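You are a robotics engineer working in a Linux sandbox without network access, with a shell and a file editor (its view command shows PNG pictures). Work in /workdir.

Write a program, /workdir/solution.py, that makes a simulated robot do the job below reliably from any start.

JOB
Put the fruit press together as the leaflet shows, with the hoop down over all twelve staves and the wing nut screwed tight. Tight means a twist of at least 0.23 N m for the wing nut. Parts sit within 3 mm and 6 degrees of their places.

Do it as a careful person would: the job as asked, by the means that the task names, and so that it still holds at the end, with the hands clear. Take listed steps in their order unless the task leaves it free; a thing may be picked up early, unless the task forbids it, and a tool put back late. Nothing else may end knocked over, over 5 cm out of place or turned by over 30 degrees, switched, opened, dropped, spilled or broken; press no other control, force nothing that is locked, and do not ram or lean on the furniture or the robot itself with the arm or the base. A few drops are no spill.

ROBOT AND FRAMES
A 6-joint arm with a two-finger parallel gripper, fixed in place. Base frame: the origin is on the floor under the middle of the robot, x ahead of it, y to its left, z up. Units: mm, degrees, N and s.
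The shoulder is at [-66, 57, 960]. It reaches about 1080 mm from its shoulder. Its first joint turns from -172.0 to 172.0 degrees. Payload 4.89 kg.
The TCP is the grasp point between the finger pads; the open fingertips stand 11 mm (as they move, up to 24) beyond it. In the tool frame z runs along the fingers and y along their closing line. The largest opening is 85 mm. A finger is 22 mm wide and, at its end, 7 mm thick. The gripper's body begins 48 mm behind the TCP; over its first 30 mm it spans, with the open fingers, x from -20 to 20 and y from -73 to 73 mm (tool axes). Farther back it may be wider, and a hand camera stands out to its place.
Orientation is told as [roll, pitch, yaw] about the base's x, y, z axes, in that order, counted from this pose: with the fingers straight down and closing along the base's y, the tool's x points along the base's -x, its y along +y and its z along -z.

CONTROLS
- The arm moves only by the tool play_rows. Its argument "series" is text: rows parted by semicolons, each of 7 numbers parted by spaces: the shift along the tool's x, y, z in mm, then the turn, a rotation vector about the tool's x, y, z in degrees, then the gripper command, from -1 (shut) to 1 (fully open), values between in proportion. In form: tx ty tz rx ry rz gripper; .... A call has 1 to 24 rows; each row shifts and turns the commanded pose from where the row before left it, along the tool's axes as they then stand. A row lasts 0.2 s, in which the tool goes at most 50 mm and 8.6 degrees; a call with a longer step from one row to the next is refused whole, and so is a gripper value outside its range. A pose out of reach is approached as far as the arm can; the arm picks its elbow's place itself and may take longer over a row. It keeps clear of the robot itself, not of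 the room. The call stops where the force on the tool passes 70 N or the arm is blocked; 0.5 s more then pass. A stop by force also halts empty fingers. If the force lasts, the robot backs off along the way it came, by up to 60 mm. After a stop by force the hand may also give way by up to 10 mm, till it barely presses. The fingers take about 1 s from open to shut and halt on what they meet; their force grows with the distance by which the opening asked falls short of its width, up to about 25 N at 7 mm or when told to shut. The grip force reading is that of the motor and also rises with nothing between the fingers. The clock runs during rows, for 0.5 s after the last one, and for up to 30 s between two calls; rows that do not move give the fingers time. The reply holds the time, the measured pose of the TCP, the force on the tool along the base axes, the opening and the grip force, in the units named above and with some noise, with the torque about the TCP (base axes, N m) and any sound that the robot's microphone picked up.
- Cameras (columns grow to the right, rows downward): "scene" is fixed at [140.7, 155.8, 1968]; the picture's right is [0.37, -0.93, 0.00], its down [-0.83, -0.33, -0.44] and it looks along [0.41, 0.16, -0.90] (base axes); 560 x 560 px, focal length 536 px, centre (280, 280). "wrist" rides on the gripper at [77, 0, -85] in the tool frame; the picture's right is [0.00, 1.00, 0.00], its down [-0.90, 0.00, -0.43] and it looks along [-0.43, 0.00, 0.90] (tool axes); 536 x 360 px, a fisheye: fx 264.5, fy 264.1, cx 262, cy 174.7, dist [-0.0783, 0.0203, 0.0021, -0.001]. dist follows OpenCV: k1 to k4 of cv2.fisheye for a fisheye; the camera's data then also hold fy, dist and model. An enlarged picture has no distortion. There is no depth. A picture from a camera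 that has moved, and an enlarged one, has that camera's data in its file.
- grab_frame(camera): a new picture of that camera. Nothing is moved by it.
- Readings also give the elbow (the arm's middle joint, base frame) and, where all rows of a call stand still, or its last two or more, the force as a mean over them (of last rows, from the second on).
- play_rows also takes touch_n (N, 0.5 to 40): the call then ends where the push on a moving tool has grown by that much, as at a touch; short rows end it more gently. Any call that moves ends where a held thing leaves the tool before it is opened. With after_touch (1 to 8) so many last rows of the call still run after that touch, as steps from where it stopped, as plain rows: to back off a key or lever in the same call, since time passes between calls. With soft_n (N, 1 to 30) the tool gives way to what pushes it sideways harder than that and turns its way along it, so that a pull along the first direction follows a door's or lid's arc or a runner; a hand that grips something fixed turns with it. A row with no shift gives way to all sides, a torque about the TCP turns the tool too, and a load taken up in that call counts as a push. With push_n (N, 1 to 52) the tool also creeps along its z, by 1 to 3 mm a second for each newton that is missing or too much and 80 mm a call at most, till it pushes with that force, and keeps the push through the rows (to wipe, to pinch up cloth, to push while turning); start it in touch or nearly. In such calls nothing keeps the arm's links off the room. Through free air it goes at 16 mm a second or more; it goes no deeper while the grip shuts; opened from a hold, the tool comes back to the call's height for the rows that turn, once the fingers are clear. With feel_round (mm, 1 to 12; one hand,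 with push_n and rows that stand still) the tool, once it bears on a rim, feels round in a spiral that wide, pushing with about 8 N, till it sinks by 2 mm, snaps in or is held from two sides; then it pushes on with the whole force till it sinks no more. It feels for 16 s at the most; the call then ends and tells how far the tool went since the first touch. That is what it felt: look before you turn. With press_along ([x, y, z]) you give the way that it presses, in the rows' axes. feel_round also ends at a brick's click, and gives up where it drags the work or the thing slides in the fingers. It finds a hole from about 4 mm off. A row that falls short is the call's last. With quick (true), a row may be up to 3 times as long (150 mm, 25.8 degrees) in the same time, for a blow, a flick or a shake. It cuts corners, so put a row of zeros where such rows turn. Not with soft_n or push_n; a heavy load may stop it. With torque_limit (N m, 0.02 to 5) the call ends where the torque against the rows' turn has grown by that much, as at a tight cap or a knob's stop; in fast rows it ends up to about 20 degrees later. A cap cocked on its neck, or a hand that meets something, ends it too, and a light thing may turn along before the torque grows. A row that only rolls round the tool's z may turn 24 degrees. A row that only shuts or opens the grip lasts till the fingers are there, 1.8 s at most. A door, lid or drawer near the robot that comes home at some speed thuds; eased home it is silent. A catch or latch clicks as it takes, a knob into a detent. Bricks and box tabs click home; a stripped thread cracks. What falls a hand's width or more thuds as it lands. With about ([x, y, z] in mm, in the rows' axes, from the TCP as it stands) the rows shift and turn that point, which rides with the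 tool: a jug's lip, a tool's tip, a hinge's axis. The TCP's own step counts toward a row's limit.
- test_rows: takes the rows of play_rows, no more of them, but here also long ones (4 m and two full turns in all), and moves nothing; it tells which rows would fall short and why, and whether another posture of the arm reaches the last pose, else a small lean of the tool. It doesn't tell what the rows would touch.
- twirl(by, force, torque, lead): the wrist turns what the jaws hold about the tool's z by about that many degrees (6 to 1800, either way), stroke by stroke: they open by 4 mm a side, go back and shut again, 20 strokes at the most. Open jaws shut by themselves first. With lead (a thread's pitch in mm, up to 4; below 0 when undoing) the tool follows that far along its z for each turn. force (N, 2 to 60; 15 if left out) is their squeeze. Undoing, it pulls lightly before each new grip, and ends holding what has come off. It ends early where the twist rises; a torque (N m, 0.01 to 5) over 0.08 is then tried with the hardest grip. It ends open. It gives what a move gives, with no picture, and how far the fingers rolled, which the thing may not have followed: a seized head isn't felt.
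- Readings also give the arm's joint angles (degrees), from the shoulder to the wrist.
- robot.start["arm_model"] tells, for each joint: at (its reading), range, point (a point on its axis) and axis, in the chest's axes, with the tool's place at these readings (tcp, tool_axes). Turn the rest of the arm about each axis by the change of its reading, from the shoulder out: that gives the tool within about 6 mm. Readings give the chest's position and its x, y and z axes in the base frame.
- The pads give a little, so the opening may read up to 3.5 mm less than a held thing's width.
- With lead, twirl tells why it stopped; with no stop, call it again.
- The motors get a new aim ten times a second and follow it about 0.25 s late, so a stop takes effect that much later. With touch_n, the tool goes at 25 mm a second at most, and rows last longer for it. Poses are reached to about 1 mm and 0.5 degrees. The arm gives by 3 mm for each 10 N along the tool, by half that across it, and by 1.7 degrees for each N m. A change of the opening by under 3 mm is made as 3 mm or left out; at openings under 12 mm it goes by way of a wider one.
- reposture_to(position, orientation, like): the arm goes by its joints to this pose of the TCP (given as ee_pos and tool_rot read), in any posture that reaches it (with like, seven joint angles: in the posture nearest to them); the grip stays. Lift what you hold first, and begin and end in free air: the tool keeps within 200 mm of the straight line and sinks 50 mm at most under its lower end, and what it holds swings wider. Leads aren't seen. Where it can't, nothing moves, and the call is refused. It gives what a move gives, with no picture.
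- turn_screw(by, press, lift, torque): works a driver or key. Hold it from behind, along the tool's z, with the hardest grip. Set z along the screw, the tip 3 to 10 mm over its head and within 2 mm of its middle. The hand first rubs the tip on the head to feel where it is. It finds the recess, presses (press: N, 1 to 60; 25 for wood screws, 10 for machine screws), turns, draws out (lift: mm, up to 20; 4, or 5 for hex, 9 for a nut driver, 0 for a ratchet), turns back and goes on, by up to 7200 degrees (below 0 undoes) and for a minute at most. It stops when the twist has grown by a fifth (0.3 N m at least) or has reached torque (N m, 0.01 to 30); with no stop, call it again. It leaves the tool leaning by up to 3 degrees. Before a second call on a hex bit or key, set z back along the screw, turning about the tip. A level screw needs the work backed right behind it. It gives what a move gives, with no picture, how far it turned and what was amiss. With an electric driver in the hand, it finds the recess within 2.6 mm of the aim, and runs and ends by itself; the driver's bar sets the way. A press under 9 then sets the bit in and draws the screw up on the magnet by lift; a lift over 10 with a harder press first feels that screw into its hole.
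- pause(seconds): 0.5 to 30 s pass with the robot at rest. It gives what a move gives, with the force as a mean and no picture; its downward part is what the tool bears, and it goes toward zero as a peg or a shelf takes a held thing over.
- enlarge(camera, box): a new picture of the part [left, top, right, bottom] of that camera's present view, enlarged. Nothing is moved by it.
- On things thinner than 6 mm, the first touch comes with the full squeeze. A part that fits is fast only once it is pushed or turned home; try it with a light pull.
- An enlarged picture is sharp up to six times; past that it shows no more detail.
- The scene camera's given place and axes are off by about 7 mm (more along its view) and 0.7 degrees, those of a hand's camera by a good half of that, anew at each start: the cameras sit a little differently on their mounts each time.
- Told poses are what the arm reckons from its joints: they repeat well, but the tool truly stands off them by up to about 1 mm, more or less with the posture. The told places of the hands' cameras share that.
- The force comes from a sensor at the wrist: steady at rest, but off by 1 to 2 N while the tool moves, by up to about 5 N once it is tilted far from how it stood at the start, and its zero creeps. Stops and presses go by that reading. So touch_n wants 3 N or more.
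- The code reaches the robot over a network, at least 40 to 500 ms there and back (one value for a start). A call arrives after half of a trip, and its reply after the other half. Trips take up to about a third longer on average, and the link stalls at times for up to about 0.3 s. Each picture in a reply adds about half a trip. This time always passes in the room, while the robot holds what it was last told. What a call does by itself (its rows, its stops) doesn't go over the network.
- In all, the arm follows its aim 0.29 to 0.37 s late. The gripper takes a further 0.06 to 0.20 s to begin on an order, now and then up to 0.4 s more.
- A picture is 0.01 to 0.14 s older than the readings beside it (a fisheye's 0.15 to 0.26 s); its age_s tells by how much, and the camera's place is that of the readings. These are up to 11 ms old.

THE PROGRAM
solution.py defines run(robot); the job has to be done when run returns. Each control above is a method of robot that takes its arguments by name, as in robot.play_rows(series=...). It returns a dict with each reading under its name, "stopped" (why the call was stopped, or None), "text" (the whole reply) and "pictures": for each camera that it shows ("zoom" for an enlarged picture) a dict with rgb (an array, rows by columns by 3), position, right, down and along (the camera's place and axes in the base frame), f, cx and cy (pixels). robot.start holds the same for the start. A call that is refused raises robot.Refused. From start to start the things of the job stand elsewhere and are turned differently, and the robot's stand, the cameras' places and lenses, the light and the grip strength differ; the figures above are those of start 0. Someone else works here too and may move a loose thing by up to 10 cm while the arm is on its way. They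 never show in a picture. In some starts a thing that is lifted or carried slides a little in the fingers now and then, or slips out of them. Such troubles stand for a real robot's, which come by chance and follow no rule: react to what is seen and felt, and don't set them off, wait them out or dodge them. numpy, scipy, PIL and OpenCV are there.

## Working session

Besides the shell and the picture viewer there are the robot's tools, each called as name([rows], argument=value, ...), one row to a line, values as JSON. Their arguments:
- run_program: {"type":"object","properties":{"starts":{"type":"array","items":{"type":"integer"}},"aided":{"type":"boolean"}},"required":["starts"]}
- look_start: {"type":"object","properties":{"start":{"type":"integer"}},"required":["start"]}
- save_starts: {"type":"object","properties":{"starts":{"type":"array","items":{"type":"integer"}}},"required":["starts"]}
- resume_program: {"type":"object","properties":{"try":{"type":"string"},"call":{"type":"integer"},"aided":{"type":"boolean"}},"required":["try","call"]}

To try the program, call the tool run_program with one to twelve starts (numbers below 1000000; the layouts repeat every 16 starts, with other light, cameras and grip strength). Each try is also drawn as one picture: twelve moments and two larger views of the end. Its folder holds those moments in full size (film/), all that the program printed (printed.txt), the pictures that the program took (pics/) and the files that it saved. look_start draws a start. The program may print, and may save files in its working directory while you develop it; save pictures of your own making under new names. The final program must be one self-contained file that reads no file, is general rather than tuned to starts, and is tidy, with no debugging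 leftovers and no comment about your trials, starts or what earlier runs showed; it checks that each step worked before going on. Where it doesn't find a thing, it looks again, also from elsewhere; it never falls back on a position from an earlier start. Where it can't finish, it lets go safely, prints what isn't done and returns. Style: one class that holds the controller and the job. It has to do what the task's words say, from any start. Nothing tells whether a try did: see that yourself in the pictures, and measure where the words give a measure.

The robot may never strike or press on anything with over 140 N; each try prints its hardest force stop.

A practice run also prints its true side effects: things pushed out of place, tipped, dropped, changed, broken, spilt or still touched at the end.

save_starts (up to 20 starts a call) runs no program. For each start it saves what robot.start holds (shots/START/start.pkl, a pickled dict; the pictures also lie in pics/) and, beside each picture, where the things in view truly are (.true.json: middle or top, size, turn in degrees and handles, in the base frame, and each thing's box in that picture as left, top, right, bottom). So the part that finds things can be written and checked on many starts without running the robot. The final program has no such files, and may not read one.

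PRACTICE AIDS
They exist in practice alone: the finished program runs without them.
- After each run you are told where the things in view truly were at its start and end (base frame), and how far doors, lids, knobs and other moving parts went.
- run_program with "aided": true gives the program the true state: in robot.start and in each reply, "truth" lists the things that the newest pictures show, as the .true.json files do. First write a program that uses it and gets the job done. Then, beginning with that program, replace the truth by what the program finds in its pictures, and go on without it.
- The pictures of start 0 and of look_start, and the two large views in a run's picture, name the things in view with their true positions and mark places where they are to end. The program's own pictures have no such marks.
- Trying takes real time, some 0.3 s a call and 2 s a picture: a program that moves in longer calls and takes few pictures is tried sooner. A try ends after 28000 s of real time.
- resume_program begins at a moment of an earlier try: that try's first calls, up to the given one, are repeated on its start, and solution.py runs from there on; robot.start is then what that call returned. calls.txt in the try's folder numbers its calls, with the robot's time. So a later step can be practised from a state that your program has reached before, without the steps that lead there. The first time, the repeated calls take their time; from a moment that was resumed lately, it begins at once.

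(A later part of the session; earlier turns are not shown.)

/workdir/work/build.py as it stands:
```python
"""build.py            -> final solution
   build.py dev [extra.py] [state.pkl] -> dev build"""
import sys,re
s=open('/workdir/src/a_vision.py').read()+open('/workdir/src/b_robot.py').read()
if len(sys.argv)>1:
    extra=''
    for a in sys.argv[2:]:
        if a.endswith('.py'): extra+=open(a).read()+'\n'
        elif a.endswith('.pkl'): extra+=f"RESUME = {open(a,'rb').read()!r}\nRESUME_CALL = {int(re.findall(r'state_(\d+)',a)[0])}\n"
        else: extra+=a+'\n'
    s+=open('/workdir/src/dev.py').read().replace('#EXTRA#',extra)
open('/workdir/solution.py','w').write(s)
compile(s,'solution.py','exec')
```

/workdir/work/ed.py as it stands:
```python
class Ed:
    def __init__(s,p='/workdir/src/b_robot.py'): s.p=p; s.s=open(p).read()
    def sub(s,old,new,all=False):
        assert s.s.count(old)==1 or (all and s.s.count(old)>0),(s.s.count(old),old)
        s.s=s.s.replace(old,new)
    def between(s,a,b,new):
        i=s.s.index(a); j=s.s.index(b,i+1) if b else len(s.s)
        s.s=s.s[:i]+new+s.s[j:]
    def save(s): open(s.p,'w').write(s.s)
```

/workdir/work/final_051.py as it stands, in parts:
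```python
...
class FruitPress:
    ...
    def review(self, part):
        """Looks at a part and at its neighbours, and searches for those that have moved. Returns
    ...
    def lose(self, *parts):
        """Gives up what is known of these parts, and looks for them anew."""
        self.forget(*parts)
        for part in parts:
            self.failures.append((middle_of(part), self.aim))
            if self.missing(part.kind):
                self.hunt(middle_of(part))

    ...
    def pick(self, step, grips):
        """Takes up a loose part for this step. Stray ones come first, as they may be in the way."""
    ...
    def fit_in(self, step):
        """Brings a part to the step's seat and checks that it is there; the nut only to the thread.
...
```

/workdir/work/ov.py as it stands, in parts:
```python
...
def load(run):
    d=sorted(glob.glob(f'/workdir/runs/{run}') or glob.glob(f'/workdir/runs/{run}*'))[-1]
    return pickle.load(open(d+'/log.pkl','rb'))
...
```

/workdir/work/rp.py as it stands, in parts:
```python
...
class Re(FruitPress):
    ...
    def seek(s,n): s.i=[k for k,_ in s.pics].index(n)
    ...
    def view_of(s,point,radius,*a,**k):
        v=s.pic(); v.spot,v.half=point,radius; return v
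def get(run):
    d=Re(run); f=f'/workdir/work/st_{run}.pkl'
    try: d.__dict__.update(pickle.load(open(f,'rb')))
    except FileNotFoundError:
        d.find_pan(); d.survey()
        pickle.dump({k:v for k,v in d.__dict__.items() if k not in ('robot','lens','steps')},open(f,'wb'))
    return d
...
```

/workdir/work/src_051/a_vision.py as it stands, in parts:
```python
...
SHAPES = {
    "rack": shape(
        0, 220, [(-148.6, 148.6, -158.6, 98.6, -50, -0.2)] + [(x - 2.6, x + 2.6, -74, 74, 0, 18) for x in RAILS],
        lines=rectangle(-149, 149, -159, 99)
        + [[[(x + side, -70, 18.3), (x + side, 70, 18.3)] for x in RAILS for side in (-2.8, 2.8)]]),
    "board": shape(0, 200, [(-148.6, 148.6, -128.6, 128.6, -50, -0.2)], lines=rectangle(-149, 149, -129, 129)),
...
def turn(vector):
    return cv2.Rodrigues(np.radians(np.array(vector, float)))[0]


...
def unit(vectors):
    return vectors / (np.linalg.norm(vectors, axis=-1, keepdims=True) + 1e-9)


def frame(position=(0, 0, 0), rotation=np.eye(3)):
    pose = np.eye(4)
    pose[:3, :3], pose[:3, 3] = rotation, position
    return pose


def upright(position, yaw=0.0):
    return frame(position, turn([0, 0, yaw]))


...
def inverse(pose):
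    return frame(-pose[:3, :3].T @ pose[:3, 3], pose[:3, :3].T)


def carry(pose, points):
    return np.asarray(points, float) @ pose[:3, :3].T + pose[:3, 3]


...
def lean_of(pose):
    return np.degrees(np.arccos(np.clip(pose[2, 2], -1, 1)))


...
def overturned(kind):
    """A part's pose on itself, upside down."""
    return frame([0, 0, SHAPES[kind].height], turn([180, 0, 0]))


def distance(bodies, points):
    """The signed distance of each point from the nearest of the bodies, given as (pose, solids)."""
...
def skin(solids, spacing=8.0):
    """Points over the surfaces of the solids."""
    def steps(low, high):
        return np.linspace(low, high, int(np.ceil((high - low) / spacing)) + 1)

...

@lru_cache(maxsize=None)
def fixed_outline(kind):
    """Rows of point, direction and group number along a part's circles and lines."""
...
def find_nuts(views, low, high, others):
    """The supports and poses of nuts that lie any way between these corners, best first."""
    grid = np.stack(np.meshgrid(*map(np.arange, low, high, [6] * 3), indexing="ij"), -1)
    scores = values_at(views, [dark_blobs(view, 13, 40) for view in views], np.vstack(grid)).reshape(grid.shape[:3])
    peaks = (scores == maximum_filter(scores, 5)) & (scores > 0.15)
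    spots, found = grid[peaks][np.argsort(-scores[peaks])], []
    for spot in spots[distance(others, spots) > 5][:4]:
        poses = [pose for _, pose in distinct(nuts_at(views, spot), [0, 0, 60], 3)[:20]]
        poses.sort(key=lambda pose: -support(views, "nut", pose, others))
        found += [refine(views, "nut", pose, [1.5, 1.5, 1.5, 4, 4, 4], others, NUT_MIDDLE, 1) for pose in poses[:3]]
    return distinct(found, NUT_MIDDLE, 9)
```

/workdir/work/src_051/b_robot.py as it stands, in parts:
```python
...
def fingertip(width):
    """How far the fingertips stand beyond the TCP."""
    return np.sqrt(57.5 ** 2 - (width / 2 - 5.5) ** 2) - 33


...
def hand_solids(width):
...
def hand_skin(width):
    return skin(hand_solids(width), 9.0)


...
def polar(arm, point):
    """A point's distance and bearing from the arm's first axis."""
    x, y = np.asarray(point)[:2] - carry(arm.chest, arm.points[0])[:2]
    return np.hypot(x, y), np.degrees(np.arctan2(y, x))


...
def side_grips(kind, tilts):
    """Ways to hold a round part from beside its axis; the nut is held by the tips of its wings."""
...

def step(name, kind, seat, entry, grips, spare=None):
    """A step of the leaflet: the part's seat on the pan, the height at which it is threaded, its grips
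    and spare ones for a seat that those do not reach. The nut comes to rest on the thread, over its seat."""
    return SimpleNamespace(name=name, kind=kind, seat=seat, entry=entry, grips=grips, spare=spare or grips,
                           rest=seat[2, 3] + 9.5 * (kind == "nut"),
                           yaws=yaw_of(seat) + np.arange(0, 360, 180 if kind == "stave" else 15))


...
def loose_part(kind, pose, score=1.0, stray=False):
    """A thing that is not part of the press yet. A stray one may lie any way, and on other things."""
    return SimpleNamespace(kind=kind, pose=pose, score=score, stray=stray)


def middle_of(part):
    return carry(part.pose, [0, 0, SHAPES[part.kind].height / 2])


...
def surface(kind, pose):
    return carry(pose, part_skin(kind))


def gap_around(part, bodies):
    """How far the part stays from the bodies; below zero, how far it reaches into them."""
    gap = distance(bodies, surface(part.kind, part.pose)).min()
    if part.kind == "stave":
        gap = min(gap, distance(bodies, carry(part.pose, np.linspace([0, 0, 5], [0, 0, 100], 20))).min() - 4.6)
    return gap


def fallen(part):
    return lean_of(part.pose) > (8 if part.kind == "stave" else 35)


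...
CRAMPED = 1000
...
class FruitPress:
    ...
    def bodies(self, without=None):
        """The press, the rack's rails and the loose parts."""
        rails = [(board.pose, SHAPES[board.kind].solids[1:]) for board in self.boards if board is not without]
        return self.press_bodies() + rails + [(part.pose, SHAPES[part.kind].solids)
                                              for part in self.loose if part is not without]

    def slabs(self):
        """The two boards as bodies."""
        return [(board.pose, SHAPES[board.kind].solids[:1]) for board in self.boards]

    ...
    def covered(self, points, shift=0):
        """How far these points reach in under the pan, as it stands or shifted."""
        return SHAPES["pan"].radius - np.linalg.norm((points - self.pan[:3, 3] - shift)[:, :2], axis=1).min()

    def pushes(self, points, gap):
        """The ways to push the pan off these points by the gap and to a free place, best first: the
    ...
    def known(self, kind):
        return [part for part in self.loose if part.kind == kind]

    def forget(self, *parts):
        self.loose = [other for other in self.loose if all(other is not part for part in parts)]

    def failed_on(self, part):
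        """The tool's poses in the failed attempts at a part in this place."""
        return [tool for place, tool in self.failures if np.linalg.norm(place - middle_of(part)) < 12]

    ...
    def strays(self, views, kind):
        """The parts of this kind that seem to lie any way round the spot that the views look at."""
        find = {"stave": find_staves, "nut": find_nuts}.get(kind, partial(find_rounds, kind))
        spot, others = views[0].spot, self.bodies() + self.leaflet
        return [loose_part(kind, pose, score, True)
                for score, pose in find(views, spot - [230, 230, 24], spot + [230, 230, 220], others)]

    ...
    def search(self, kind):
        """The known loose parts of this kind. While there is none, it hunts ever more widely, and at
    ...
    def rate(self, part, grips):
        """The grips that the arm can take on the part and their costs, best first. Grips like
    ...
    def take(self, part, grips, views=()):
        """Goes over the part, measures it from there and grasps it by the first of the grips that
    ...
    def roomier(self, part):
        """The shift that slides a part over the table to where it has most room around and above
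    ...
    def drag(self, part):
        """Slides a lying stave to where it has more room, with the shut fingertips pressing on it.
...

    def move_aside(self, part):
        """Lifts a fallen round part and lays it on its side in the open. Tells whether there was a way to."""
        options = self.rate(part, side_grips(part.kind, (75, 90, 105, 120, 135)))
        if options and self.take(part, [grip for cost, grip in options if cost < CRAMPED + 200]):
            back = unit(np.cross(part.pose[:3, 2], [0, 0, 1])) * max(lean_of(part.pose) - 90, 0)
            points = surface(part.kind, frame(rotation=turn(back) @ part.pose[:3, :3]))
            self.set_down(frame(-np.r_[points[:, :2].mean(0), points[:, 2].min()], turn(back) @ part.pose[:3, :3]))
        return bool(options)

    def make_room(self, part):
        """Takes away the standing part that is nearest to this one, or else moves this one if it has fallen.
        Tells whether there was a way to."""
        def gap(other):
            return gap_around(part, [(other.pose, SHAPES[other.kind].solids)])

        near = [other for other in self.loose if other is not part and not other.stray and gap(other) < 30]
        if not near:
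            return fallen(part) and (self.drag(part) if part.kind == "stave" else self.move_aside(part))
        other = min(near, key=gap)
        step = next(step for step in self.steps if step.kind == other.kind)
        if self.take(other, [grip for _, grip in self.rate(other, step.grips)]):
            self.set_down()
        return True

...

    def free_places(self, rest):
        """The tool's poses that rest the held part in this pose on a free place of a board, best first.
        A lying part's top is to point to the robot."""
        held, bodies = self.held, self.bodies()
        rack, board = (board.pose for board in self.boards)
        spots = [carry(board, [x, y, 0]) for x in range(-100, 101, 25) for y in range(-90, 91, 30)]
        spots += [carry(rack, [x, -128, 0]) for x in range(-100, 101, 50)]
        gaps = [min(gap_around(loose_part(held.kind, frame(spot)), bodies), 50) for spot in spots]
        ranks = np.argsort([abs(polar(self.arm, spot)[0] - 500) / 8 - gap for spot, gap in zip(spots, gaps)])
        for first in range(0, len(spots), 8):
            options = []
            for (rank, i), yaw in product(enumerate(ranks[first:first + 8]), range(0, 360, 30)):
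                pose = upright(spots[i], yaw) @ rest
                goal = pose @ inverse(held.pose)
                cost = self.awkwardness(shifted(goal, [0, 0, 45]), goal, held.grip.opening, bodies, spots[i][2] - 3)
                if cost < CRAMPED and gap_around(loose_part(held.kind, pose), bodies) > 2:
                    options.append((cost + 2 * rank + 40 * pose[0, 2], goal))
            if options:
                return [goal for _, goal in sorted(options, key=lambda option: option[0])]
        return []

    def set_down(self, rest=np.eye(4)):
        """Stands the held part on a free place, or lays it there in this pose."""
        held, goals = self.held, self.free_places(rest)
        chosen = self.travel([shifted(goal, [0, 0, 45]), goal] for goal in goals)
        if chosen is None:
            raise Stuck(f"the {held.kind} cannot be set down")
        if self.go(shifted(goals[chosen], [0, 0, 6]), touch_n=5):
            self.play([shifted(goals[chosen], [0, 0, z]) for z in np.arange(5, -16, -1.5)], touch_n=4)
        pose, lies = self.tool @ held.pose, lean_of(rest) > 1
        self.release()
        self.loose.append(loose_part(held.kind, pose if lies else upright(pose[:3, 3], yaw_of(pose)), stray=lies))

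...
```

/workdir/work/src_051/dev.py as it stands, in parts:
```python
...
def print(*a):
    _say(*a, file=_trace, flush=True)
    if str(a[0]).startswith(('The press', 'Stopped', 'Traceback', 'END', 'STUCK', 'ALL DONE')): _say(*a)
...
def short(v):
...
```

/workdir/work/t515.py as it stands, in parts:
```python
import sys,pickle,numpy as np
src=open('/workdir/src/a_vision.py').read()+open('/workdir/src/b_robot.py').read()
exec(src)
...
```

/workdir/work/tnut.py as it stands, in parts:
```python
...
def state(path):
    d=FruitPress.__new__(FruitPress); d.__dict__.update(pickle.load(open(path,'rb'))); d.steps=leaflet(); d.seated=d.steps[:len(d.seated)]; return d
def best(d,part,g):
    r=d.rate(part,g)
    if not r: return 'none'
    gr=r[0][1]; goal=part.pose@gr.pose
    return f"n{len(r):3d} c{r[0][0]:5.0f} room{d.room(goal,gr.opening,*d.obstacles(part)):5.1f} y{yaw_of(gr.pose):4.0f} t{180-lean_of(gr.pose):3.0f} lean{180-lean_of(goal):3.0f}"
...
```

View /workdir/work/v.png

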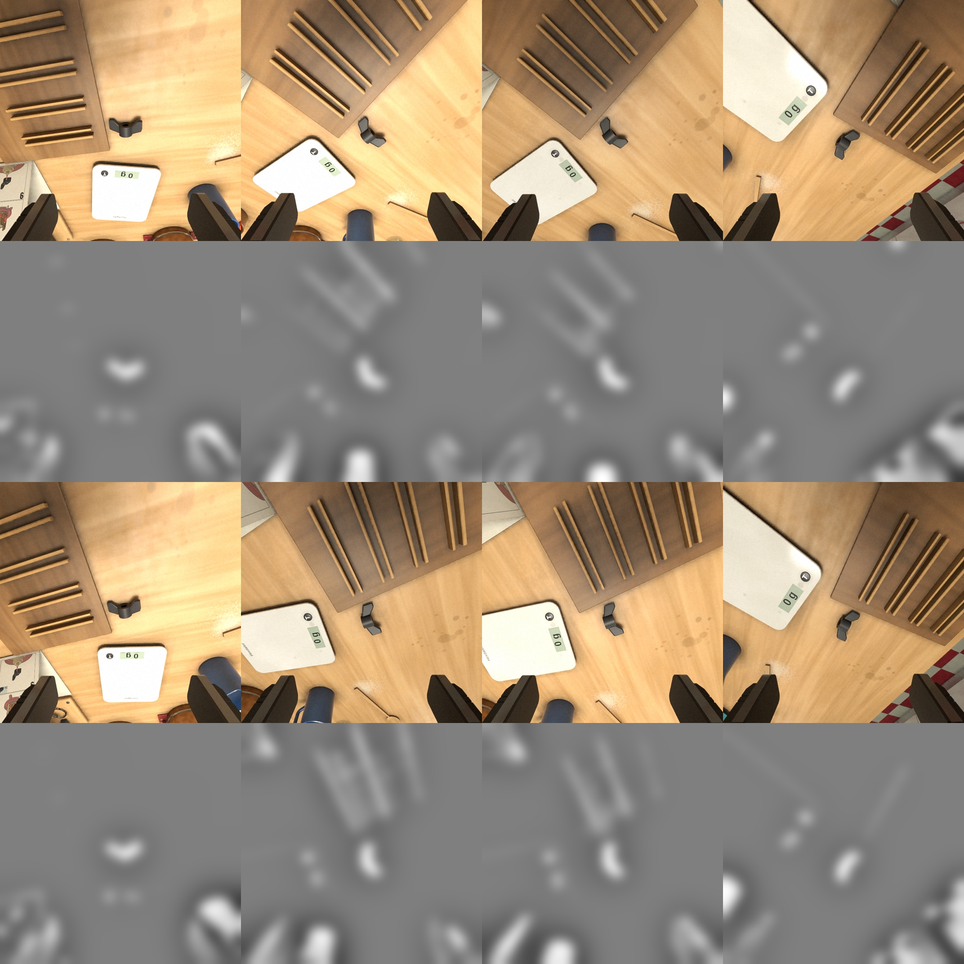

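```bash
cd /workdir/work; cat > e51.py <<'EOF'
from ed import Ed
e=Ed()
e.between('''@lru_cache(maxsize=None)
def righting_grips(kind):''','''def step(name, kind''','''def stave_grips(heights, tilts):
    """Ways to hold a stave from beside its axis, by its edges or by its faces."""
    return [grip for (width, depth, yaws), (reach, play), height, tilt in product(
        ((26, 10, (90, 270)), (10, 26, (0, 180))), ((9, 14), (7, 7)), heights, tilts)
        for grip in grips(width, width + play, height, [tilt], yaws,
                          np.sign(tilt) * (reach - depth / 2 - 11 * np.cos(np.radians(tilt))))]


@lru_cache(maxsize=None)
def carrying_grips(kind):
    """Ways to hold a fallen part by which it can be carried off as it lies."""
    if kind == "stave":
        return stave_grips((16, 41, 66), (-105, -90, -75, 75, 90, 105))
    return side_grips(kind, (75, 90, 105, 120, 135))


@lru_cache(maxsize=None)
def righting_grips(kind):
    """Ways to hold a fallen part by which it can be stood up; a stave is taken near either end."""
    def above(level, grips):
        return [grip for grip in grips if carry(grip.pose, hand_skin(grip.opening))[:, 2].min() > level]

    if kind != "stave":
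        return above(0, side_grips(kind, (35, 45, 58, 72)))
    found = above(22, stave_grips((50, 75), range(-75, 61, 15)))
    return found + [SimpleNamespace(width=grip.width, opening=grip.opening, pose=overturned(kind) @ grip.pose)
                    for grip in found]


''')
e.between('''    def move_aside(self, part):''','''    def make_room(self, part):''','''    def move_aside(self, part):
        """Lifts a fallen part and lays it on its side in the open; a stave that leaves the fingers no
        room is slid instead. Tells whether there was a way to."""
        options = self.rate(part, carrying_grips(part.kind))
        if part.kind == "stave" and all(cost > CRAMPED for cost, _ in options) and self.drag(part):
            return True
        grips = [grip for cost, grip in options if cost < CRAMPED + 200]
        if grips and self.take(part, grips):
            up = unit(-self.held.pose[2, :3] * [1, 1, 0])
            lean = 90 if part.kind == "stave" else min(lean_of(part.pose), 90)
            rotation = turn([0, lean - 90, 0]) @ [[0, 0, 1], np.cross(up, [0, 0, 1]), up]
            points = surface(part.kind, frame(rotation=rotation))
            self.set_down(frame(-np.r_[points[:, :2].mean(0), points[:, 2].min()], rotation))
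        return bool(grips)

''')
e.sub('''            return fallen(part) and (self.drag(part) if part.kind == "stave" else self.move_aside(part))''','''            return fallen(part) and self.move_aside(part)''')
e.between('''    def free_places(self, rest):''','''        held, bodies = self.held, self.bodies()''','''    def can_right(self, part):
        """Whether there are several roomy grips by which the lying part can be stood up."""
        return sum(cost < 100 for cost, _ in self.rate(part, righting_grips(part.kind))) > 2

    def free_places(self, rest):
        """The tool's poses that rest the held part in this pose on a free place of a board, best first.
        A lying part is laid only so that it can be stood up from there."""
''')
e.sub('''                pose = upright(spots[i], yaw) @ rest
                goal = pose @ inverse(held.pose)
''','''                part = loose_part(held.kind, upright(spots[i], yaw) @ rest, stray=True)
                goal = part.pose @ inverse(held.pose)
''')
e.sub('''                if cost < CRAMPED and gap_around(loose_part(held.kind, pose), bodies) > 2:
                    options.append((cost + 2 * rank + 40 * pose[0, 2], goal))
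            if options:
                return [goal for _, goal in sorted(options, key=lambda option: option[0])]
        return []
''','''                if cost < CRAMPED and gap_around(part, bodies) > 2:
                    options.append((cost + 2 * rank + 30 * len(self.failed_on(part)), goal, part))
            for _, goal, part in sorted(options, key=lambda option: option[0]):
                if not fallen(part) or self.can_right(part):
                    yield goal
''')
e.sub("held, goals = self.held, self.free_places(rest)","held, goals = self.held, list(islice(self.free_places(rest), 6 if lean_of(rest) > 1 else 24))")
e.save()
e=Ed('/workdir/src/a_vision.py')
e.sub('''    spots, found = grid[peaks][np.argsort(-scores[peaks])], []
    for spot in spots[distance(others, spots) > 5][:4]:''','''    remote = np.linalg.norm((grid[peaks] - (low + high) / 2)[:, :2], axis=1)
    spots, found = grid[peaks][np.argsort(remote / 1500 - scores[peaks])], []
    for spot in spots[distance(others, spots) > 5][:4]:''')
e.save()
EOF
python e51.py; cat > c51.py <<'EOF'
from rp import *
def hold(d,p,g):
    taken=inverse(p.pose@g.pose)@p.pose
    if p.kind=='stave' and taken[2,2]>0: taken=taken@overturned('stave')
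    d.held=SimpleNamespace(kind=p.kind,pose=taken,taken=taken,width=g.width,grip=g); d.forget(p); return True
def trial(d,p):
    d.loose.append(p); print(p.kind,sp(p.pose),'right:',best(d,p,righting_grips(p.kind)),'| carry:',best(d,p,carrying_grips(p.kind)))
    d.take=lambda part,grips,views=():hold(d,part,grips[0]); d.drag=lambda part:print('drag') or False
    def sd(rest):
        t=time.time(); G=list(islice(d.free_places(rest),6)); print(' places',len(G),round(time.time()-t,1),'s'); h=d.held
        for g in G[:6]:
            q=loose_part(p.kind,g@h.pose,stray=True); r=d.rate(q,righting_grips(p.kind))
            hold(d,q,r[0][1]); U=list(islice(d.free_places(np.eye(4)),3))
            print('  tool',sp(g),'part',middle_of(q).round(0),q.pose[:3,2].round(2),'low',surface(q.kind,q.pose)[:,2].min().round(1),sum(c<100 for c,_ in r),best(d,q,righting_grips(p.kind)),'up',len(U) and sp(U[0]))
        d.held=None
    d.set_down=sd; print(d.move_aside(p)); d.forget(p)
if __name__=='__main__':
  if sys.argv[1]=='549':
    d=get('051_start549'); d.seated=d.steps[:20]; d.loose=[]
    d.seek(705); vs=[d.view_of(np.r_[518,688,d.level+20],200) for _ in range(4)]
    c=d.strays(vs,'nut'); print([(round(p.score,2),sp(p.pose)) for p in c[:2]])
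    trial(d,c[0]); trial(d,pickle.load(open('nut775.pkl','rb')))
  else:
    d=get('051_start550'); d.seated=d.steps[:13]; d.loose=[p for p in d.loose if p.kind in('block','hoop','washer')]+[loose_part('nut',upright([480,75,908]))]
    trial(d,pickle.load(open('stave653.pkl','rb')))
    trial(d,loose_part('stave',frame([600,480,d.level+5],turn([0,0,30])@turn([90,0,0])),stray=True))
EOF
(python c51.py 549 > o549.txt 2>&1 & python c51.py 550 > o550.txt 2>&1; wait); cat o549.txt o550.txt
```

```text
[(0.49, '<511.3,693.8,912.0 y178.0 l89.2>'), (0.15, '<592.1,748.0,1056.6 y28.3 l76.6>')]
nut <511.3,693.8,912.0 y178.0 l89.2> right: n  8 c 1065 room -1.8 y 100 t 58 lean 31 | carry: n 14 c 1061 room -1.3 y 100 t 90 lean  2
 places 6 4.8 s
  tool <503.2,-108.7,932.4 y-60.0 l179.2> part [ 508. -116.  923.] [-0.5  0.9  0. ] low 909.1 12 n 12 c    6 room 19.4 y  90 t 58 lean 33 up <519.5,-116.3,941.4 y-0.0 l122.0>
  tool <499.7,-81.8,932.4 y-30.0 l179.2> part [507. -86. 923.] [-0.9  0.5  0. ] low 909.1 3 n  3 c    4 room 32.3 y 100 t 58 lean 31 up <518.8,-120.5,941.4 y-20.0 l122.0>
  tool <503.0,-78.7,932.4 y-60.0 l179.2> part [507. -86. 923.] [-0.5  0.9  0. ] low 909.1 12 n 12 c    6 room 19.6 y  90 t 58 lean 33 up <519.5,-116.3,941.4 y-0.0 l122.0>
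  tool <499.5,-51.8,932.4 y-30.0 l179.2> part [507. -56. 923.] [-0.9  0.5  0. ] low 909.1 3 n  3 c    5 room 32.6 y 100 t 58 lean 31 up <518.8,-120.5,941.4 y-20.0 l122.0>
  tool <497.1,63.9,932.4 y-0.0 l179.2> part [506.  64. 923.] [-1.  0.  0.] low 909.1 3 n  3 c    3 room 18.7 y 100 t 58 lean 31 up <518.8,-120.5,941.4 y-20.0 l122.0>
  tool <502.7,-48.7,932.4 y-60.0 l179.2> part [507. -56. 923.] [-0.5  0.9  0. ] low 909.1 9 n 12 c    7 room 19.9 y  90 t 58 lean 33 up <519.5,-116.3,941.4 y-0.0 l122.0>
True
nut <523.4,-119.2,922.7 y172.4 l90.6> right: none | carry: n  8 c    1 room 29.1 y 100 t 90 lean  7
 places 6 11.8 s
  tool <503.2,-108.6,932.1 y-60.0 l180.0> part [ 508. -116.  923.] [-0.5  0.9 -0. ] low 909.1 8 n  8 c    9 room 16.9 y  95 t 58 lean 32 up <518.4,-121.5,941.4 y-25.0 l122.0>
  tool <502.9,-78.6,932.1 y-60.0 l180.0> part [507. -86. 923.] [-0.5  0.9 -0. ] low 909.1 8 n  8 c    9 room 17.2 y  95 t 58 lean 32 up <518.4,-121.5,941.4 y-25.0 l122.0>
  tool <502.7,-48.6,932.1 y-60.0 l180.0> part [507. -56. 923.] [-0.5  0.9 -0. ] low 909.1 6 n  8 c    8 room 17.4 y  95 t 58 lean 32 up <518.4,-121.5,941.4 y-25.0 l122.0>
  tool <498.6,38.3,932.1 y-30.0 l180.0> part [506.  34. 923.] [-0.9  0.5 -0. ] low 909.1 4 n  4 c    5 room 24.4 y 100 t 58 lean 32 up <518.8,-120.5,941.4 y-20.0 l122.0>
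  tool <501.4,26.2,932.1 y60.0 l180.0> part [506.  34. 923.] [-0.5 -0.9 -0. ] low 909.1 4 n  4 c   18 room 14.4 y 100 t 58 lean 32 up <518.8,-120.5,941.4 y-20.0 l122.0>
  tool <478.2,-108.8,932.1 y-60.0 l180.0> part [ 483. -117.  923.] [-0.5  0.9 -0. ] low 909.1 8 n  8 c    6 room 36.1 y 100 t 58 lean 32 up <518.8,-120.5,941.4 y-20.0 l122.0>
True
stave <621.1,626.0,920.7 y-108.9 l89.9> right: n 22 c 1227 room -6.0 y 180 t 60 lean 30 | carry: n 28 c   20 room 12.0 y 180 t 90 lean  1
 places 6 4.9 s
  tool <457.8,153.2,948.9 y30.0 l180.0> part [479. 165. 920.] [-0.9 -0.5 -0. ] low 907.8 20 n 20 c    2 room 35.2 y 180 t 75 lean 15 up <505.7,-29.8,974.8 y-30.0 l105.0>
  tool <454.5,165.4,948.9 y-0.0 l180.0> part [479. 165. 920.] [-1.  0. -0.] low 907.8 14 n 14 c    2 room 46.4 y 180 t 75 lean 15 up <505.7,-29.8,974.8 y-30.0 l105.0>
  tool <466.8,144.2,948.9 y60.0 l180.0> part [479. 165. 920.] [-0.5 -0.9 -0. ] low 907.8 18 n 36 c    4 room 42.1 y 180 t 75 lean 15 up <505.7,-29.8,974.8 y-30.0 l105.0>
  tool <457.8,177.7,948.9 y-30.0 l180.0> part [479. 165. 920.] [-0.9  0.5 -0. ] low 907.8 32 n 32 c    4 room 56.3 y 180 t 75 lean 15 up <505.7,-29.8,974.8 y-30.0 l105.0>
  tool <432.8,153.2,948.9 y30.0 l180.0> part [454. 165. 920.] [-0.9 -0.5 -0. ] low 907.8 16 n 16 c    2 room 38.2 y 180 t 75 lean 15 up <505.7,-29.8,974.8 y-30.0 l105.0>
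  tool <429.5,165.4,948.9 y-0.0 l180.0> part [454. 165. 920.] [-1.  0. -0.] low 907.8 14 n 14 c    2 room 49.1 y 180 t 75 lean 15 up <505.7,-29.8,974.8 y-30.0 l105.0>
True
stave <600.0,480.0,902.8 y30.0 l90.0> right: n 40 c 1162 room -2.8 y -90 t120 lean 30 | carry: n 24 c 1345 room-10.4 y -90 t 75 lean 15
drag
False
```

```bash
cd /workdir/work; cat > e52.py <<'EOF'
from ed import Ed
e=Ed()
e.between('''    def can_right(self, part):''','''    def free_places(self, rest):''','''    def righting_cost(self, part):
        """Small if there are many roomy grips by which the lying part can be stood up."""
        costs = [cost for cost, _ in self.rate(part, righting_grips(part.kind)) if cost < CRAMPED]
        return costs[0] + 400 / len(costs) if costs else np.inf

''')
e.between('''                if cost < CRAMPED and gap_around(part, bodies) > 2:''','''    def set_down(self''','''                if cost < CRAMPED and gap_around(part, bodies) > 2:
                    cost += 30 * len(self.failed_on(part)) + (self.righting_cost(part) if fallen(part) else 0)
                    options += [(cost + 2 * rank, goal)] if cost < CRAMPED else []
            if options:
                return [goal for _, goal in sorted(options, key=lambda option: option[0])]
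        return []

''')
e.sub("held, goals = self.held, list(islice(self.free_places(rest), 6 if lean_of(rest) > 1 else 24))","held, goals = self.held, self.free_places(rest)")
e.save()
EOF
python e52.py; sed -i 's/G=list(islice(d.free_places(rest),6))/G=d.free_places(rest)[:3]/; s/U=list(islice(d.free_places(np.eye(4)),3))/U=d.free_places(np.eye(4))/' c51.py
(python c51.py 549 > o549.txt 2>&1 & python c51.py 550 > o550.txt 2>&1; wait); cat o549.txt o550.txt; ls *.py | tr '\n' ' '; ls -d ../runs/04[69]_* | tr '\n' ' '
```

```text
[(0.49, '<511.3,693.8,912.0 y178.0 l89.2>'), (0.15, '<592.1,748.0,1056.6 y28.3 l76.6>')]
nut <511.3,693.8,912.0 y178.0 l89.2> right: n  8 c 1065 room -1.8 y 100 t 58 lean 31 | carry: n 14 c 1061 room -1.3 y 100 t 90 lean  2
 places 3 16.9 s
  tool <503.2,-108.7,932.4 y-60.0 l179.2> part [ 508. -116.  923.] [-0.5  0.9  0. ] low 909.1 12 n 12 c    6 room 19.4 y  90 t 58 lean 33 up <519.5,-116.3,941.4 y-0.0 l122.0>
  tool <503.0,-78.7,932.4 y-60.0 l179.2> part [507. -86. 923.] [-0.5  0.9  0. ] low 909.1 12 n 12 c    6 room 19.6 y  90 t 58 lean 33 up <519.5,-116.3,941.4 y-0.0 l122.0>
  tool <502.7,-48.7,932.4 y-60.0 l179.2> part [507. -56. 923.] [-0.5  0.9  0. ] low 909.1 9 n 12 c    7 room 19.9 y  90 t 58 lean 33 up <519.5,-116.3,941.4 y-0.0 l122.0>
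True
nut <523.4,-119.2,922.7 y172.4 l90.6> right: none | carry: n  8 c    1 room 29.1 y 100 t 90 lean  7
 places 3 15.7 s
  tool <503.2,-108.6,932.1 y-60.0 l180.0> part [ 508. -116.  923.] [-0.5  0.9 -0. ] low 909.1 8 n  8 c    9 room 16.9 y  95 t 58 lean 32 up <518.4,-121.5,941.4 y-25.0 l122.0>
  tool <502.9,-78.6,932.1 y-60.0 l180.0> part [507. -86. 923.] [-0.5  0.9 -0. ] low 909.1 8 n  8 c    9 room 17.2 y  95 t 58 lean 32 up <518.4,-121.5,941.4 y-25.0 l122.0>
  tool <478.2,-108.8,932.1 y-60.0 l180.0> part [ 483. -117.  923.] [-0.5  0.9 -0. ] low 909.1 8 n  8 c    6 room 36.1 y 100 t 58 lean 32 up <518.8,-120.5,941.4 y-20.0 l122.0>
True
stave <621.1,626.0,920.7 y-108.9 l89.9> right: n 22 c 1227 room -6.0 y 180 t 60 lean 30 | carry: n 28 c   20 room 12.0 y 180 t 90 lean  1
 places 3 38.3 s
  tool <457.8,177.7,948.9 y-30.0 l180.0> part [479. 165. 920.] [-0.9  0.5 -0. ] low 907.8 32 n 32 c    4 room 56.3 y 180 t 75 lean 15 up <505.7,-29.8,974.8 y-30.0 l105.0>
  tool <432.8,177.7,948.9 y-30.0 l180.0> part [454. 165. 920.] [-0.9  0.5 -0. ] low 907.8 32 n 32 c    4 room 59.0 y 180 t 75 lean 15 up <505.7,-29.8,974.8 y-30.0 l105.0>
  tool <466.8,186.7,948.9 y-60.0 l180.0> part [479. 165. 920.] [-0.5  0.9 -0. ] low 907.8 33 n 36 c    6 room 44.9 y 180 t 75 lean 15 up <505.7,-29.8,974.8 y-30.0 l105.0>
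True
stave <600.0,480.0,902.8 y30.0 l90.0> right: n 40 c 1162 room -2.8 y -90 t120 lean 30 | carry: n 24 c 1345 room-10.4 y -90 t 75 lean 15
drag
False
a549.py a550.py b549.py b550.py b_robot_v1.py ba.py base.py build.py c28.py c28v.py c51.py drops.py drops2.py dv.py dv2.py dv3.py e.py e1.py e2.py e3.py e30.py e31.py e32.py e40.py e41.py e42.py e43.py e50.py e51.py e52.py e53.py e54.py e60.py e61.py e62.py e63.py ed.py ell.py ends.py fa.py fall.py final_051.py fit.py inh.py inh2.py inh3.py inject.py lf.py lf2.py loc.py m1.py m2.py m3.py main_a.py main_b.py main_c.py main_d.py main_e.py main_f.py mont.py n1.py n2.py n3.py n4.py n5.py nutf.py o5.py o6.py o7.py ob.py off.py off2.py ov.py probes.py rp.py sheet.py show.py spare.py sv.py sv2.py t1.py t10.py t11.py t12.py t13.py t14.py t15.py t15b.py t16.py t17.py t2.py t20.py t21.py t22.py t23.py t24.py t25.py t26.py t27.py t28.py t29.py t3.py t4.py t5.py t50.py t515.py t6.py t7.py t8.py t9.py t_grips.py tfore.py tfore2.py tnut.py tnut2.py x1.py x_drag.py x_nut.py x_nut2.py x_nut3.py x_surv.py x_test.py z.py ../runs/046_start514 ../runs/046_start515 ../runs/046_start524 ../runs/046_start525 ../runs/046_start526 ../runs/046_start527 ../runs/046_start528 ../runs/046_start529 ../runs/046_start530 ../runs/046_start531 ../runs/046_start532 ../runs/046_start533 ../runs/049_start534 ../runs/049_start535 ../runs/049_start536 ../runs/049_start537 ../runs/049_start538 ../runs/049_start539 ../runs/049_start540 ../runs/049_start541 ../runs/049_start542 ../runs/049_start543 ../runs/049_start544 ../runs/049_start545 
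```

```bash
cd /workdir/work; cat > mc.py <<'EOF'
from tnut import *
from collections import Counter
kind=sys.argv[1]; rng=np.random.default_rng(1); T=time.time(); C=Counter()
S=[]
for run in sorted(glob.glob('../runs/049_start5*')+glob.glob('../runs/046_start53*')):
    for name in (['stave 3','stave 8','stave 12'] if kind=='stave' else ['wing nut']):
        m=re.search(r'#(\d+) t\d+ real\d+ > fit_in\(%s\)'%name,open(run+'/trace.txt').read())
        if m: S.append((run,f'{run}/state_{int(m[1]):04d}.pkl'))
while time.time()-T<200:
    run,f=S[rng.integers(len(S))]; d=state(f); k=d.known(kind)
    if not k: continue
    src=min(k,key=lambda p:polar(d.arm,p.pose[:3,3])[0]); d.forget(src); d.failures=[]
    u=rng.uniform(0,1); xy=(1-u)*src.pose[:2,3]+u*d.pan[:2,3]+rng.normal(0,55,2)
    roll=(rng.choice([0,0,90]) if kind=='stave' else rng.choice([-13,13]))
    R=turn([0,0,rng.uniform(0,360)])@turn([90,0,0])@turn([0,0,roll])
    pts=surface(kind,frame(rotation=R)); p=None
    for z in (0,10):
        q=loose_part(kind,frame(np.r_[xy,d.level+z]-np.r_[pts[:,:2].mean(0),pts[:,2].min()],R),stray=True)
        P=surface(kind,q.pose); sup=d.slabs() if z else d.table
        if gap_around(q,d.bodies()+d.leaflet+d.slabs())>-0.5 and distance(sup,middle_of(q)*[1,1,0]+[0,0,d.level-25])<-3 and d.covered(P)<0: p=q; break
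    if p is None: continue
    d.loose.append(p)
    ok=lambda g:(lambda r:r[0][0] if r else np.inf)(d.rate(p,g))
    r=ok(righting_grips(kind)); res='R'
    if r>CRAMPED:
        c=ok(carrying_grips(kind))
        near=[o for o in d.loose if o is not p and gap_around(p,[(o.pose,SHAPES[o.kind].solids)])<30]
        res='N' if near else 'C' if c<CRAMPED else 'D' if kind=='stave' and d.roomier(p) is not None else 'U' if d.covered(P)>-20 and d.pushes(P,40) else 'r' if r<CRAMPED+200 else 'c' if c<CRAMPED+200 else 'X'
        if res in 'rcX': print(res,run[-3:],len(d.seated),(middle_of(p)-d.pan[:3,3]).round(0),p.pose[:3,2].round(1),'roll',roll,round(r) if r<1e9 else r,round(c) if c<1e9 else c,'cov',round(d.covered(P)),'polar',round(polar(d.arm,middle_of(p))[0]),'leaflet',round(gap_around(p,d.leaflet)),flush=True)
    C[res]+=1
print(C)
EOF
(python mc.py nut > o1.txt 2>&1 & python mc.py stave > o2.txt 2>&1; wait); tail -30 o1.txt; tail -30 o2.txt
```

```text
c 537 19 [117. 243.  24.] [0.9 0.3 0. ] roll 13 inf 1178 cov -143 polar 820 leaflet 5
X 530 19 [ 58. 480.  14.] [ 0.7 -0.7  0. ] roll 13 inf inf cov -346 polar 976 leaflet 244
X 537 19 [204. 388.  14.] [ 0.8 -0.6  0. ] roll -13 inf inf cov -302 polar 983 leaflet 134
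X 532 19 [117. 174.  24.] [1.  0.2 0. ] roll 13 inf 1211 cov -84 polar 737 leaflet 13
X 541 19 [132.  77.  14.] [0.6 0.8 0. ] roll 13 1991 1362 cov -31 polar 540 leaflet 1
X 540 19 [199. 300.  14.] [ 0. -1.  0.] roll -13 1751 1395 cov -227 polar 867 leaflet 62
X 541 19 [231. 224.  14.] [0.1 1.  0. ] roll -13 1270 1201 cov -197 polar 706 leaflet 3
X 530 19 [ 99. 469.  14.] [ 0.2 -1.   0. ] roll 13 1309 inf cov -351 polar 989 leaflet 240
X 545 19 [205. 296.  14.] [-0.7 -0.7  0. ] roll -13 2358 1389 cov -238 polar 903 leaflet 35
c 545 19 [151. 286.  24.] [0.6 0.8 0. ] roll 13 inf 1137 cov -204 polar 854 leaflet 37
c 544 19 [ 70. 186.  24.] [0.9 0.3 0. ] roll -13 inf 1097 cov -71 polar 771 leaflet 45
c 531 19 [100. 119.  14.] [ 1.  -0.2  0. ] roll 13 3216 1167 cov -23 polar 691 leaflet 21
X 541 19 [209. 260.  14.] [-1.  0.  0.] roll -13 1450 1320 cov -197 polar 711 leaflet 23
r 544 19 [100. 152.  24.] [-0.  1.  0.] roll -13 1124 1073 cov -59 polar 777 leaflet 11
X 545 19 [316. 284.  14.] [-1.  -0.2  0. ] roll 13 1544 inf cov -293 polar 988 leaflet 22
X 541 19 [131.  70.  14.] [0.8 0.6 0. ] roll 13 2725 1240 cov -29 polar 535 leaflet 4
X 541 19 [237. 263.  14.] [-0.8 -0.6  0. ] roll 13 1743 1201 cov -232 polar 735 leaflet 23
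X 530 19 [ 34. 430.  14.] [ 1.  -0.2  0. ] roll -13 inf inf cov -294 polar 921 leaflet 201
X 530 19 [138. 444.  14.] [-0.2  1.   0. ] roll 13 inf inf cov -343 polar 992 leaflet 212
c 538 19 [110. 203.  24.] [0.8 0.6 0. ] roll -13 inf 1092 cov -109 polar 633 leaflet 65
c 538 19 [ 97. 106.  14.] [0.8 0.6 0. ] roll -13 1784 1059 cov -23 polar 557 leaflet 73
c 532 19 [ 83. 125.  14.] [1.  0.3 0. ] roll 13 inf 1192 cov -25 polar 679 leaflet 37
c 531 19 [ 95. 183.  24.] [0.4 0.9 0. ] roll -13 inf 1094 cov -87 polar 733 leaflet 17
c 531 19 [ 49. 151.  24.] [-1.  -0.2  0. ] roll -13 1972 1114 cov -21 polar 678 leaflet 66
r 536 19 [122. 176.  24.] [-0.3  1.   0. ] roll -13 1166 1194 cov -86 polar 781 leaflet 2
X 530 19 [128. 361.  24.] [ 0.7 -0.7  0. ] roll -13 inf inf cov -245 polar 921 leaflet 116
X 530 19 [160. 378.  14.] [-0.7  0.7  0. ] roll 13 inf inf cov -277 polar 954 leaflet 138
X 545 19 [198. 272.  14.] [-0.7 -0.7  0. ] roll -13 2075 1684 cov -217 polar 883 leaflet 11
X 538 19 [164. -72.  14.] [ 0.7 -0.7  0. ] roll -13 2542 1215 cov -57 polar 531 leaflet 7
Counter({'C': 151, 'R': 78, 'U': 29, 'c': 23, 'X': 22, 'r': 6})
X 534 13 [198. 340.   4.] [0.9 0.4 0. ] roll 0 1467 inf cov -241 polar 989 leaflet 84
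c 540 13 [157. 266.  14.] [-0.1  1.   0. ] roll 0 1313 1128 cov -159 polar 817 leaflet 7
X 536 13 [133. 334.  14.] [ 0.1 -1.   0. ] roll 0 1321 1302 cov -206 polar 894 leaflet 64
Counter({'R': 179, 'N': 18, 'D': 9, 'C': 6, 'U': 2, 'X': 2, 'c': 1})
```

```bash
cd /workdir/work; cat > e53b.py <<'EOF'
from ed import Ed
e=Ed()
e.sub('''    """Ways to hold a fallen part by which it can be carried off as it lies."""
    if kind == "stave":
        return stave_grips((16, 41, 66), (-105, -90, -75, 75, 90, 105))
    return side_grips(kind, (75, 90, 105, 120, 135))
''','''    """Ways to hold a fallen part by which it can be carried off as it lies; the nut may also be held
    by the ends of its hub."""
    if kind == "stave":
        return stave_grips((16, 41, 66), (-105, -90, -75, 75, 90, 105))
    found = side_grips(kind, (75, 90, 105, 120, 135))
    for yaw, tilt in product((0, 180), (-15, 0, 15)) if kind == "nut" else ():
        underside = upright([0, 0, 11.2], yaw) @ frame([0, 14, 0], turn([90, 0, 0]))
        found += regrounded(grips(22.5, 38, 6, [tilt], (0, 180), back=tilt / 10), underside)
    return found
''')
e.sub('''    return found + [SimpleNamespace(width=grip.width, opening=grip.opening, pose=overturned(kind) @ grip.pose)
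                    for grip in found]
''','''    return found + regrounded(found, overturned(kind))
''')
e.sub('''def side_grips(kind, tilts):''','''def regrounded(grips, underside):
    """The grips for a part that rests on another side, given as a pose on the part."""
    return [SimpleNamespace(width=grip.width, opening=grip.opening, pose=underside @ grip.pose) for grip in grips]


def side_grips(kind, tilts):''')
e.save()
EOF
python e53b.py; cat > hb.py <<'EOF'
from tnut import *
for g in carrying_grips('nut')[-12:]:
    print(g.pose[:3,3].round(1),g.pose[:3,1].round(2),g.pose[:3,2].round(2),'tip',carry(g.pose,[0,0,fingertip(22.5)]).round(1),[round(float(distance([(np.eye(4),SHAPES['nut'].solids)],carry(g.pose,skin(hand_solids(w),2))).min()),1) for w in (38,25,22.5)])
EOF
python hb.py; sed -i 's/time.time()-T<200/time.time()-T<120/' mc.py; python mc.py nut > o1.txt 2>&1; tail -30 o1.txt; cat x_nut3.py
```

```text
[  4.8 -18.2  11.2] [0. 0. 1.] [-0.3  1.  -0. ] tip [-1.5  5.2 11.2] [7.7, 1.2, -0.1]
[ -4.8 -18.2  11.2] [-0. -0. -1.] [ 0.3  1.  -0. ] tip [ 1.5  5.2 11.2] [7.7, 1.2, -0.1]
[  0.  -16.2  11.2] [0. 0. 1.] [ 0.  1. -0.] tip [ 0.   8.  11.2] [7.7, 1.2, -0.1]
[  0.  -16.2  11.2] [-0. -0. -1.] [ 0.  1. -0.] tip [ 0.   8.  11.2] [7.7, 1.2, -0.1]
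[ -4.8 -18.2  11.2] [0. 0. 1.] [ 0.3  1.  -0. ] tip [ 1.5  5.2 11.2] [7.7, 1.2, -0.1]
[  4.8 -18.2  11.2] [-0. -0. -1.] [-0.3  1.  -0. ] tip [-1.5  5.2 11.2] [7.7, 1.2, -0.1]
[-4.8 18.2 11.2] [-0. -0.  1.] [ 0.3 -1.  -0. ] tip [ 1.5 -5.2 11.2] [7.7, 1.2, -0.1]
[ 4.8 18.2 11.2] [ 0.  0. -1.] [-0.3 -1.  -0. ] tip [-1.5 -5.2 11.2] [7.7, 1.2, -0.1]
[ 0.  16.2 11.2] [-0. -0.  1.] [-0. -1. -0.] tip [-0.  -8.  11.2] [7.7, 1.2, -0.1]
[ 0.  16.2 11.2] [ 0.  0. -1.] [-0. -1. -0.] tip [-0.  -8.  11.2] [7.7, 1.2, -0.1]
[ 4.8 18.2 11.2] [-0. -0.  1.] [-0.3 -1.  -0. ] tip [-1.5 -5.2 11.2] [7.7, 1.2, -0.1]
[-4.8 18.2 11.2] [ 0.  0. -1.] [ 0.3 -1.  -0. ] tip [ 1.5 -5.2 11.2] [7.7, 1.2, -0.1]
c 536 19 [111.  87.  14.] [0.7 0.7 0. ] roll -13 inf 1125 cov -21 polar 721 leaflet 6
c 539 19 [ 79. 128.  14.] [0.2 1.  0. ] roll 13 inf 1131 cov -28 polar 716 leaflet 16
c 534 19 [109. 207.  24.] [-0.9 -0.3  0. ] roll 13 2123 1135 cov -99 polar 834 leaflet 6
c 531 19 [ 84. 123.  14.] [0.2 1.  0. ] roll 13 1274 1103 cov -27 polar 682 leaflet 17
X 537 19 [201. 255.  14.] [-1.   0.2  0. ] roll 13 1224 inf cov -186 polar 892 leaflet 4
c 537 19 [179. 267.  14.] [ 0.6 -0.8  0. ] roll 13 2916 1074 cov -183 polar 883 leaflet 19
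r 530 19 [ 99. 245.  24.] [-1.   0.2  0. ] roll 13 1132 1132 cov -127 polar 814 leaflet 32
X 537 19 [186. 256.  14.] [-0.1  1.   0. ] roll 13 inf 1793 cov -192 polar 882 leaflet 22
c 538 19 [146.  90.  14.] [-0.5  0.9  0. ] roll -13 1444 1064 cov -36 polar 588 leaflet 31
c 537 19 [117. 243.  24.] [0.9 0.3 0. ] roll 13 inf 1120 cov -143 polar 820 leaflet 5
X 537 19 [204. 388.  14.] [ 0.8 -0.6  0. ] roll -13 inf inf cov -302 polar 983 leaflet 134
Counter({'C': 109, 'R': 42, 'U': 9, 'c': 7, 'X': 3, 'r': 1})
def MAIN(d):
    d.find_pan()
    p = np.array([684.7, 429, 925.])
    for slant, swing in ((45, 55), (45, -125), (45, -35), (5, 0), (30, 10), (45, 100), (30, -90)):
        d.view_of(p, 45, 300, slant, swing)
```

```bash
cd /workdir; grep -n "> fit_in" runs/046_start533/trace.txt | head -4; cat > work/x_lay.py <<'EOF'
def lay(d, step, width):
    d.pick(step, step.grips); d.set_down()
    part = d.loose[-1]; view = d.review(part)
    ok = d.take(part, [g for c, g in d.rate(part, righting_grips(part.kind)) if c < CRAMPED and g.width == width], [view])
    print('LAY take', ok)
    up = unit(-d.held.pose[2, :3] * [1, 1, 0])
    rotation = np.array([[0, 0, 1], np.cross(up, [0, 0, 1]), up])
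    points = surface(part.kind, frame(rotation=rotation))
    d.set_down(frame(-np.r_[points[:, :2].mean(0), points[:, 2].min()], rotation))
    d.lose(d.loose[-1])
    return next(p for p in d.loose if p.stray and p.kind == step.kind)
def MAIN(d):
    global carrying_grips
    inner = carrying_grips
    carrying_grips = lambda kind: inner(kind)[-12:] if kind == 'nut' else inner(kind)
    for step, width in ((d.steps[-1], 68), (d.steps[2], 10), (d.steps[3], 26)):
        try:
            part = lay(d, step, width)
            print('MOVE ASIDE', short(part))
            d.move_aside(part); d.lose(part)
            print('NOW RIGHT', short(d.loose[-1]))
            if step.kind == 'nut':
                d.pick(step, step.grips); d.set_down()
            else:
                d.fit_in(step)
            print('ALL DONE', step.name)
        except Exception:
            print(traceback.format_exc())
            if d.held: d.set_down()
EOF
N=$(grep -o "^#[0-9]* t[0-9]* real[0-9]* > fit_in(stave 1)" runs/046_start533/trace.txt | cut -d' ' -f1 | tr -d '#'); echo $N; python work/build.py dev work/x_lay.py runs/046_start533/state_$(printf %04d $N).pkl
```

```text
13:#40 t59 real460 > fit_in(strainer disc)
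31:#65 t146 real532 > fit_in(ram)
48:#89 t201 real586 > fit_in(stave 1)
64:#112 t251 real633 > fit_in(stave 2)
89
```

resume_program(try="046_start533", call=89)

```text
start 533: the program ran to its end; ended at 447 s after 129 calls; force stops 0; side effects: none; picture: runs/053_start533/film.png
truly, at the start (base frame, mm): fruit press pan middle [395.0, 246.0, 1008.0], turned -92.0 degrees; beech stave middle [311.0, 609.0, 962.0], turned -90.0 degrees; beech stave middle [312.0, 552.0, 962.0], turned -90.0 degrees; beech stave middle [312.0, 495.0, 962.0], turned -89.0 degrees; beech stave middle [371.0, 609.0, 962.0], turned -90.0 degrees; beech stave middle [372.0, 552.0, 962.0], turned -89.0 degrees; beech stave middle [372.0, 495.0, 962.0], turned -89.0 degrees; beech stave middle [431.0, 610.0, 962.0], turned -89.0 degrees; beech stave middle [432.0, 553.0, 962.0], turned -89.0 degrees; beech stave middle [432.0, 496.0, 962.0], turned -89.0 degrees; beech stave middle [491.0, 610.0, 962.0], turned -89.0 degrees; beech stave middle [492.0, 553.0, 962.0], turned -89.0 degrees; beech stave middle [492.0, 496.0, 962.0], turned -89.0 degrees; strainer disc middle [318.0, 40.0, 919.0], turned -89.0 degrees; pressing ram middle [296.0, -147.0, 955.0], turned 116.0 degrees; basket hoop middle [475.0, -73.0, 924.0], turned -89.0 degrees
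truly, at the end (base frame, mm): fruit press pan middle [395.0, 246.0, 1008.0], turned -92.0 degrees; beech stave middle [311.0, 609.0, 962.0], turned -90.0 degrees; beech stave middle [312.0, 552.0, 962.0], turned -90.0 degrees; beech stave middle [352.0, 425.0, 962.0], turned 120.0 degrees; beech stave middle [371.0, 609.0, 962.0], turned -90.0 degrees; beech stave middle [372.0, 552.0, 962.0], turned -89.0 degrees; beech stave middle [372.0, 495.0, 962.0], turned -89.0 degrees; beech stave middle [431.0, 610.0, 962.0], turned -89.0 degrees; beech stave middle [432.0, 553.0, 962.0], turned -89.0 degrees; beech stave middle [432.0, 496.0, 962.0], turned -89.0 degrees; beech stave middle [491.0, 610.0, 962.0], turned -89.0 degrees; beech stave middle [492.0, 553.0, 962.0], turned -89.0 degrees; beech stave middle [492.0, 496.0, 962.0], turned -89.0 degrees; pressing ram middle [406.0, 245.0, 990.0], turned -127.0 degrees; basket hoop middle [475.0, -73.0, 924.0], turned -89.0 degrees; round pressing block middle [458.0, 413.0, 919.0], turned 84.0 degrees
Traceback (most recent call last):
  File "solution.py", line 2025, in MAIN
    part = lay(d, step, width)
  File "solution.py", line 2016, in lay
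    d.set_down(frame(-np.r_[points[:, :2].mean(0), points[:, 2].min()], rotation))
    ~~~~~~~~~~^^^^^^^^^^^^^^^^^^^^^^^^^^^^^^^^^^^^^^^^^^^^^^^^^^^^^^^^^^^^^^^^^^^^
  File "solution.py", line 1987, in method
    try: r = inner(s, *a, **k)
             ~~~~~^^^^^^^^^^^^
  File "solution.py", line 1643, in set_down
    raise Stuck(f"the {held.kind} cannot be set down")
<run_path>.Stuck: the nut cannot be set down

Traceback (most recent call last):
  File "solution.py", line 2025, in MAIN
    part = lay(d, step, width)
  File "solution.py", line 2016, in lay
    d.set_down(frame(-np.r_[points[:, :2].mean(0), points[:, 2].min()], rotation))
    ~~~~~~~~~~^^^^^^^^^^^^^^^^^^^^^^^^^^^^^^^^^^^^^^^^^^^^^^^^^^^^^^^^^^^^^^^^^^^^
  File "solution.py", line 1987, in method
    try: r = inner(s, *a, **k)
             ~~~~~^^^^^^^^^^^^
  File "solution.py", line 1643, in set_down
    raise Stuck(f"the {held.kind} cannot be set down")
<run_path>.Stuck: the stave cannot be set down

Traceback (most recent call last):
  File "solution.py", line 2025, in MAIN
    part = lay(d, step, width)
  File "solution.py", line 2016, in lay
    d.set_down(frame(-np.r_[points[:, :2].mean(0), points[:, 2].min()], rotation))
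    ~~~~~~~~~~^^^^^^^^^^^^^^^^^^^^^^^^^^^^^^^^^^^^^^^^^^^^^^^^^^^^^^^^^^^^^^^^^^^^
  File "solution.py", line 1987, in method
    try: r = inner(s, *a, **k)
             ~~~~~^^^^^^^^^^^^
  File "solution.py", line 1643, in set_down
    raise Stuck(f"the {held.kind} cannot be set down")
<run_path>.Stuck: the stave cannot be set down

END real 281.6498544216156 sim 447.2 calls 218 pics 12 min j1 -39.1
```

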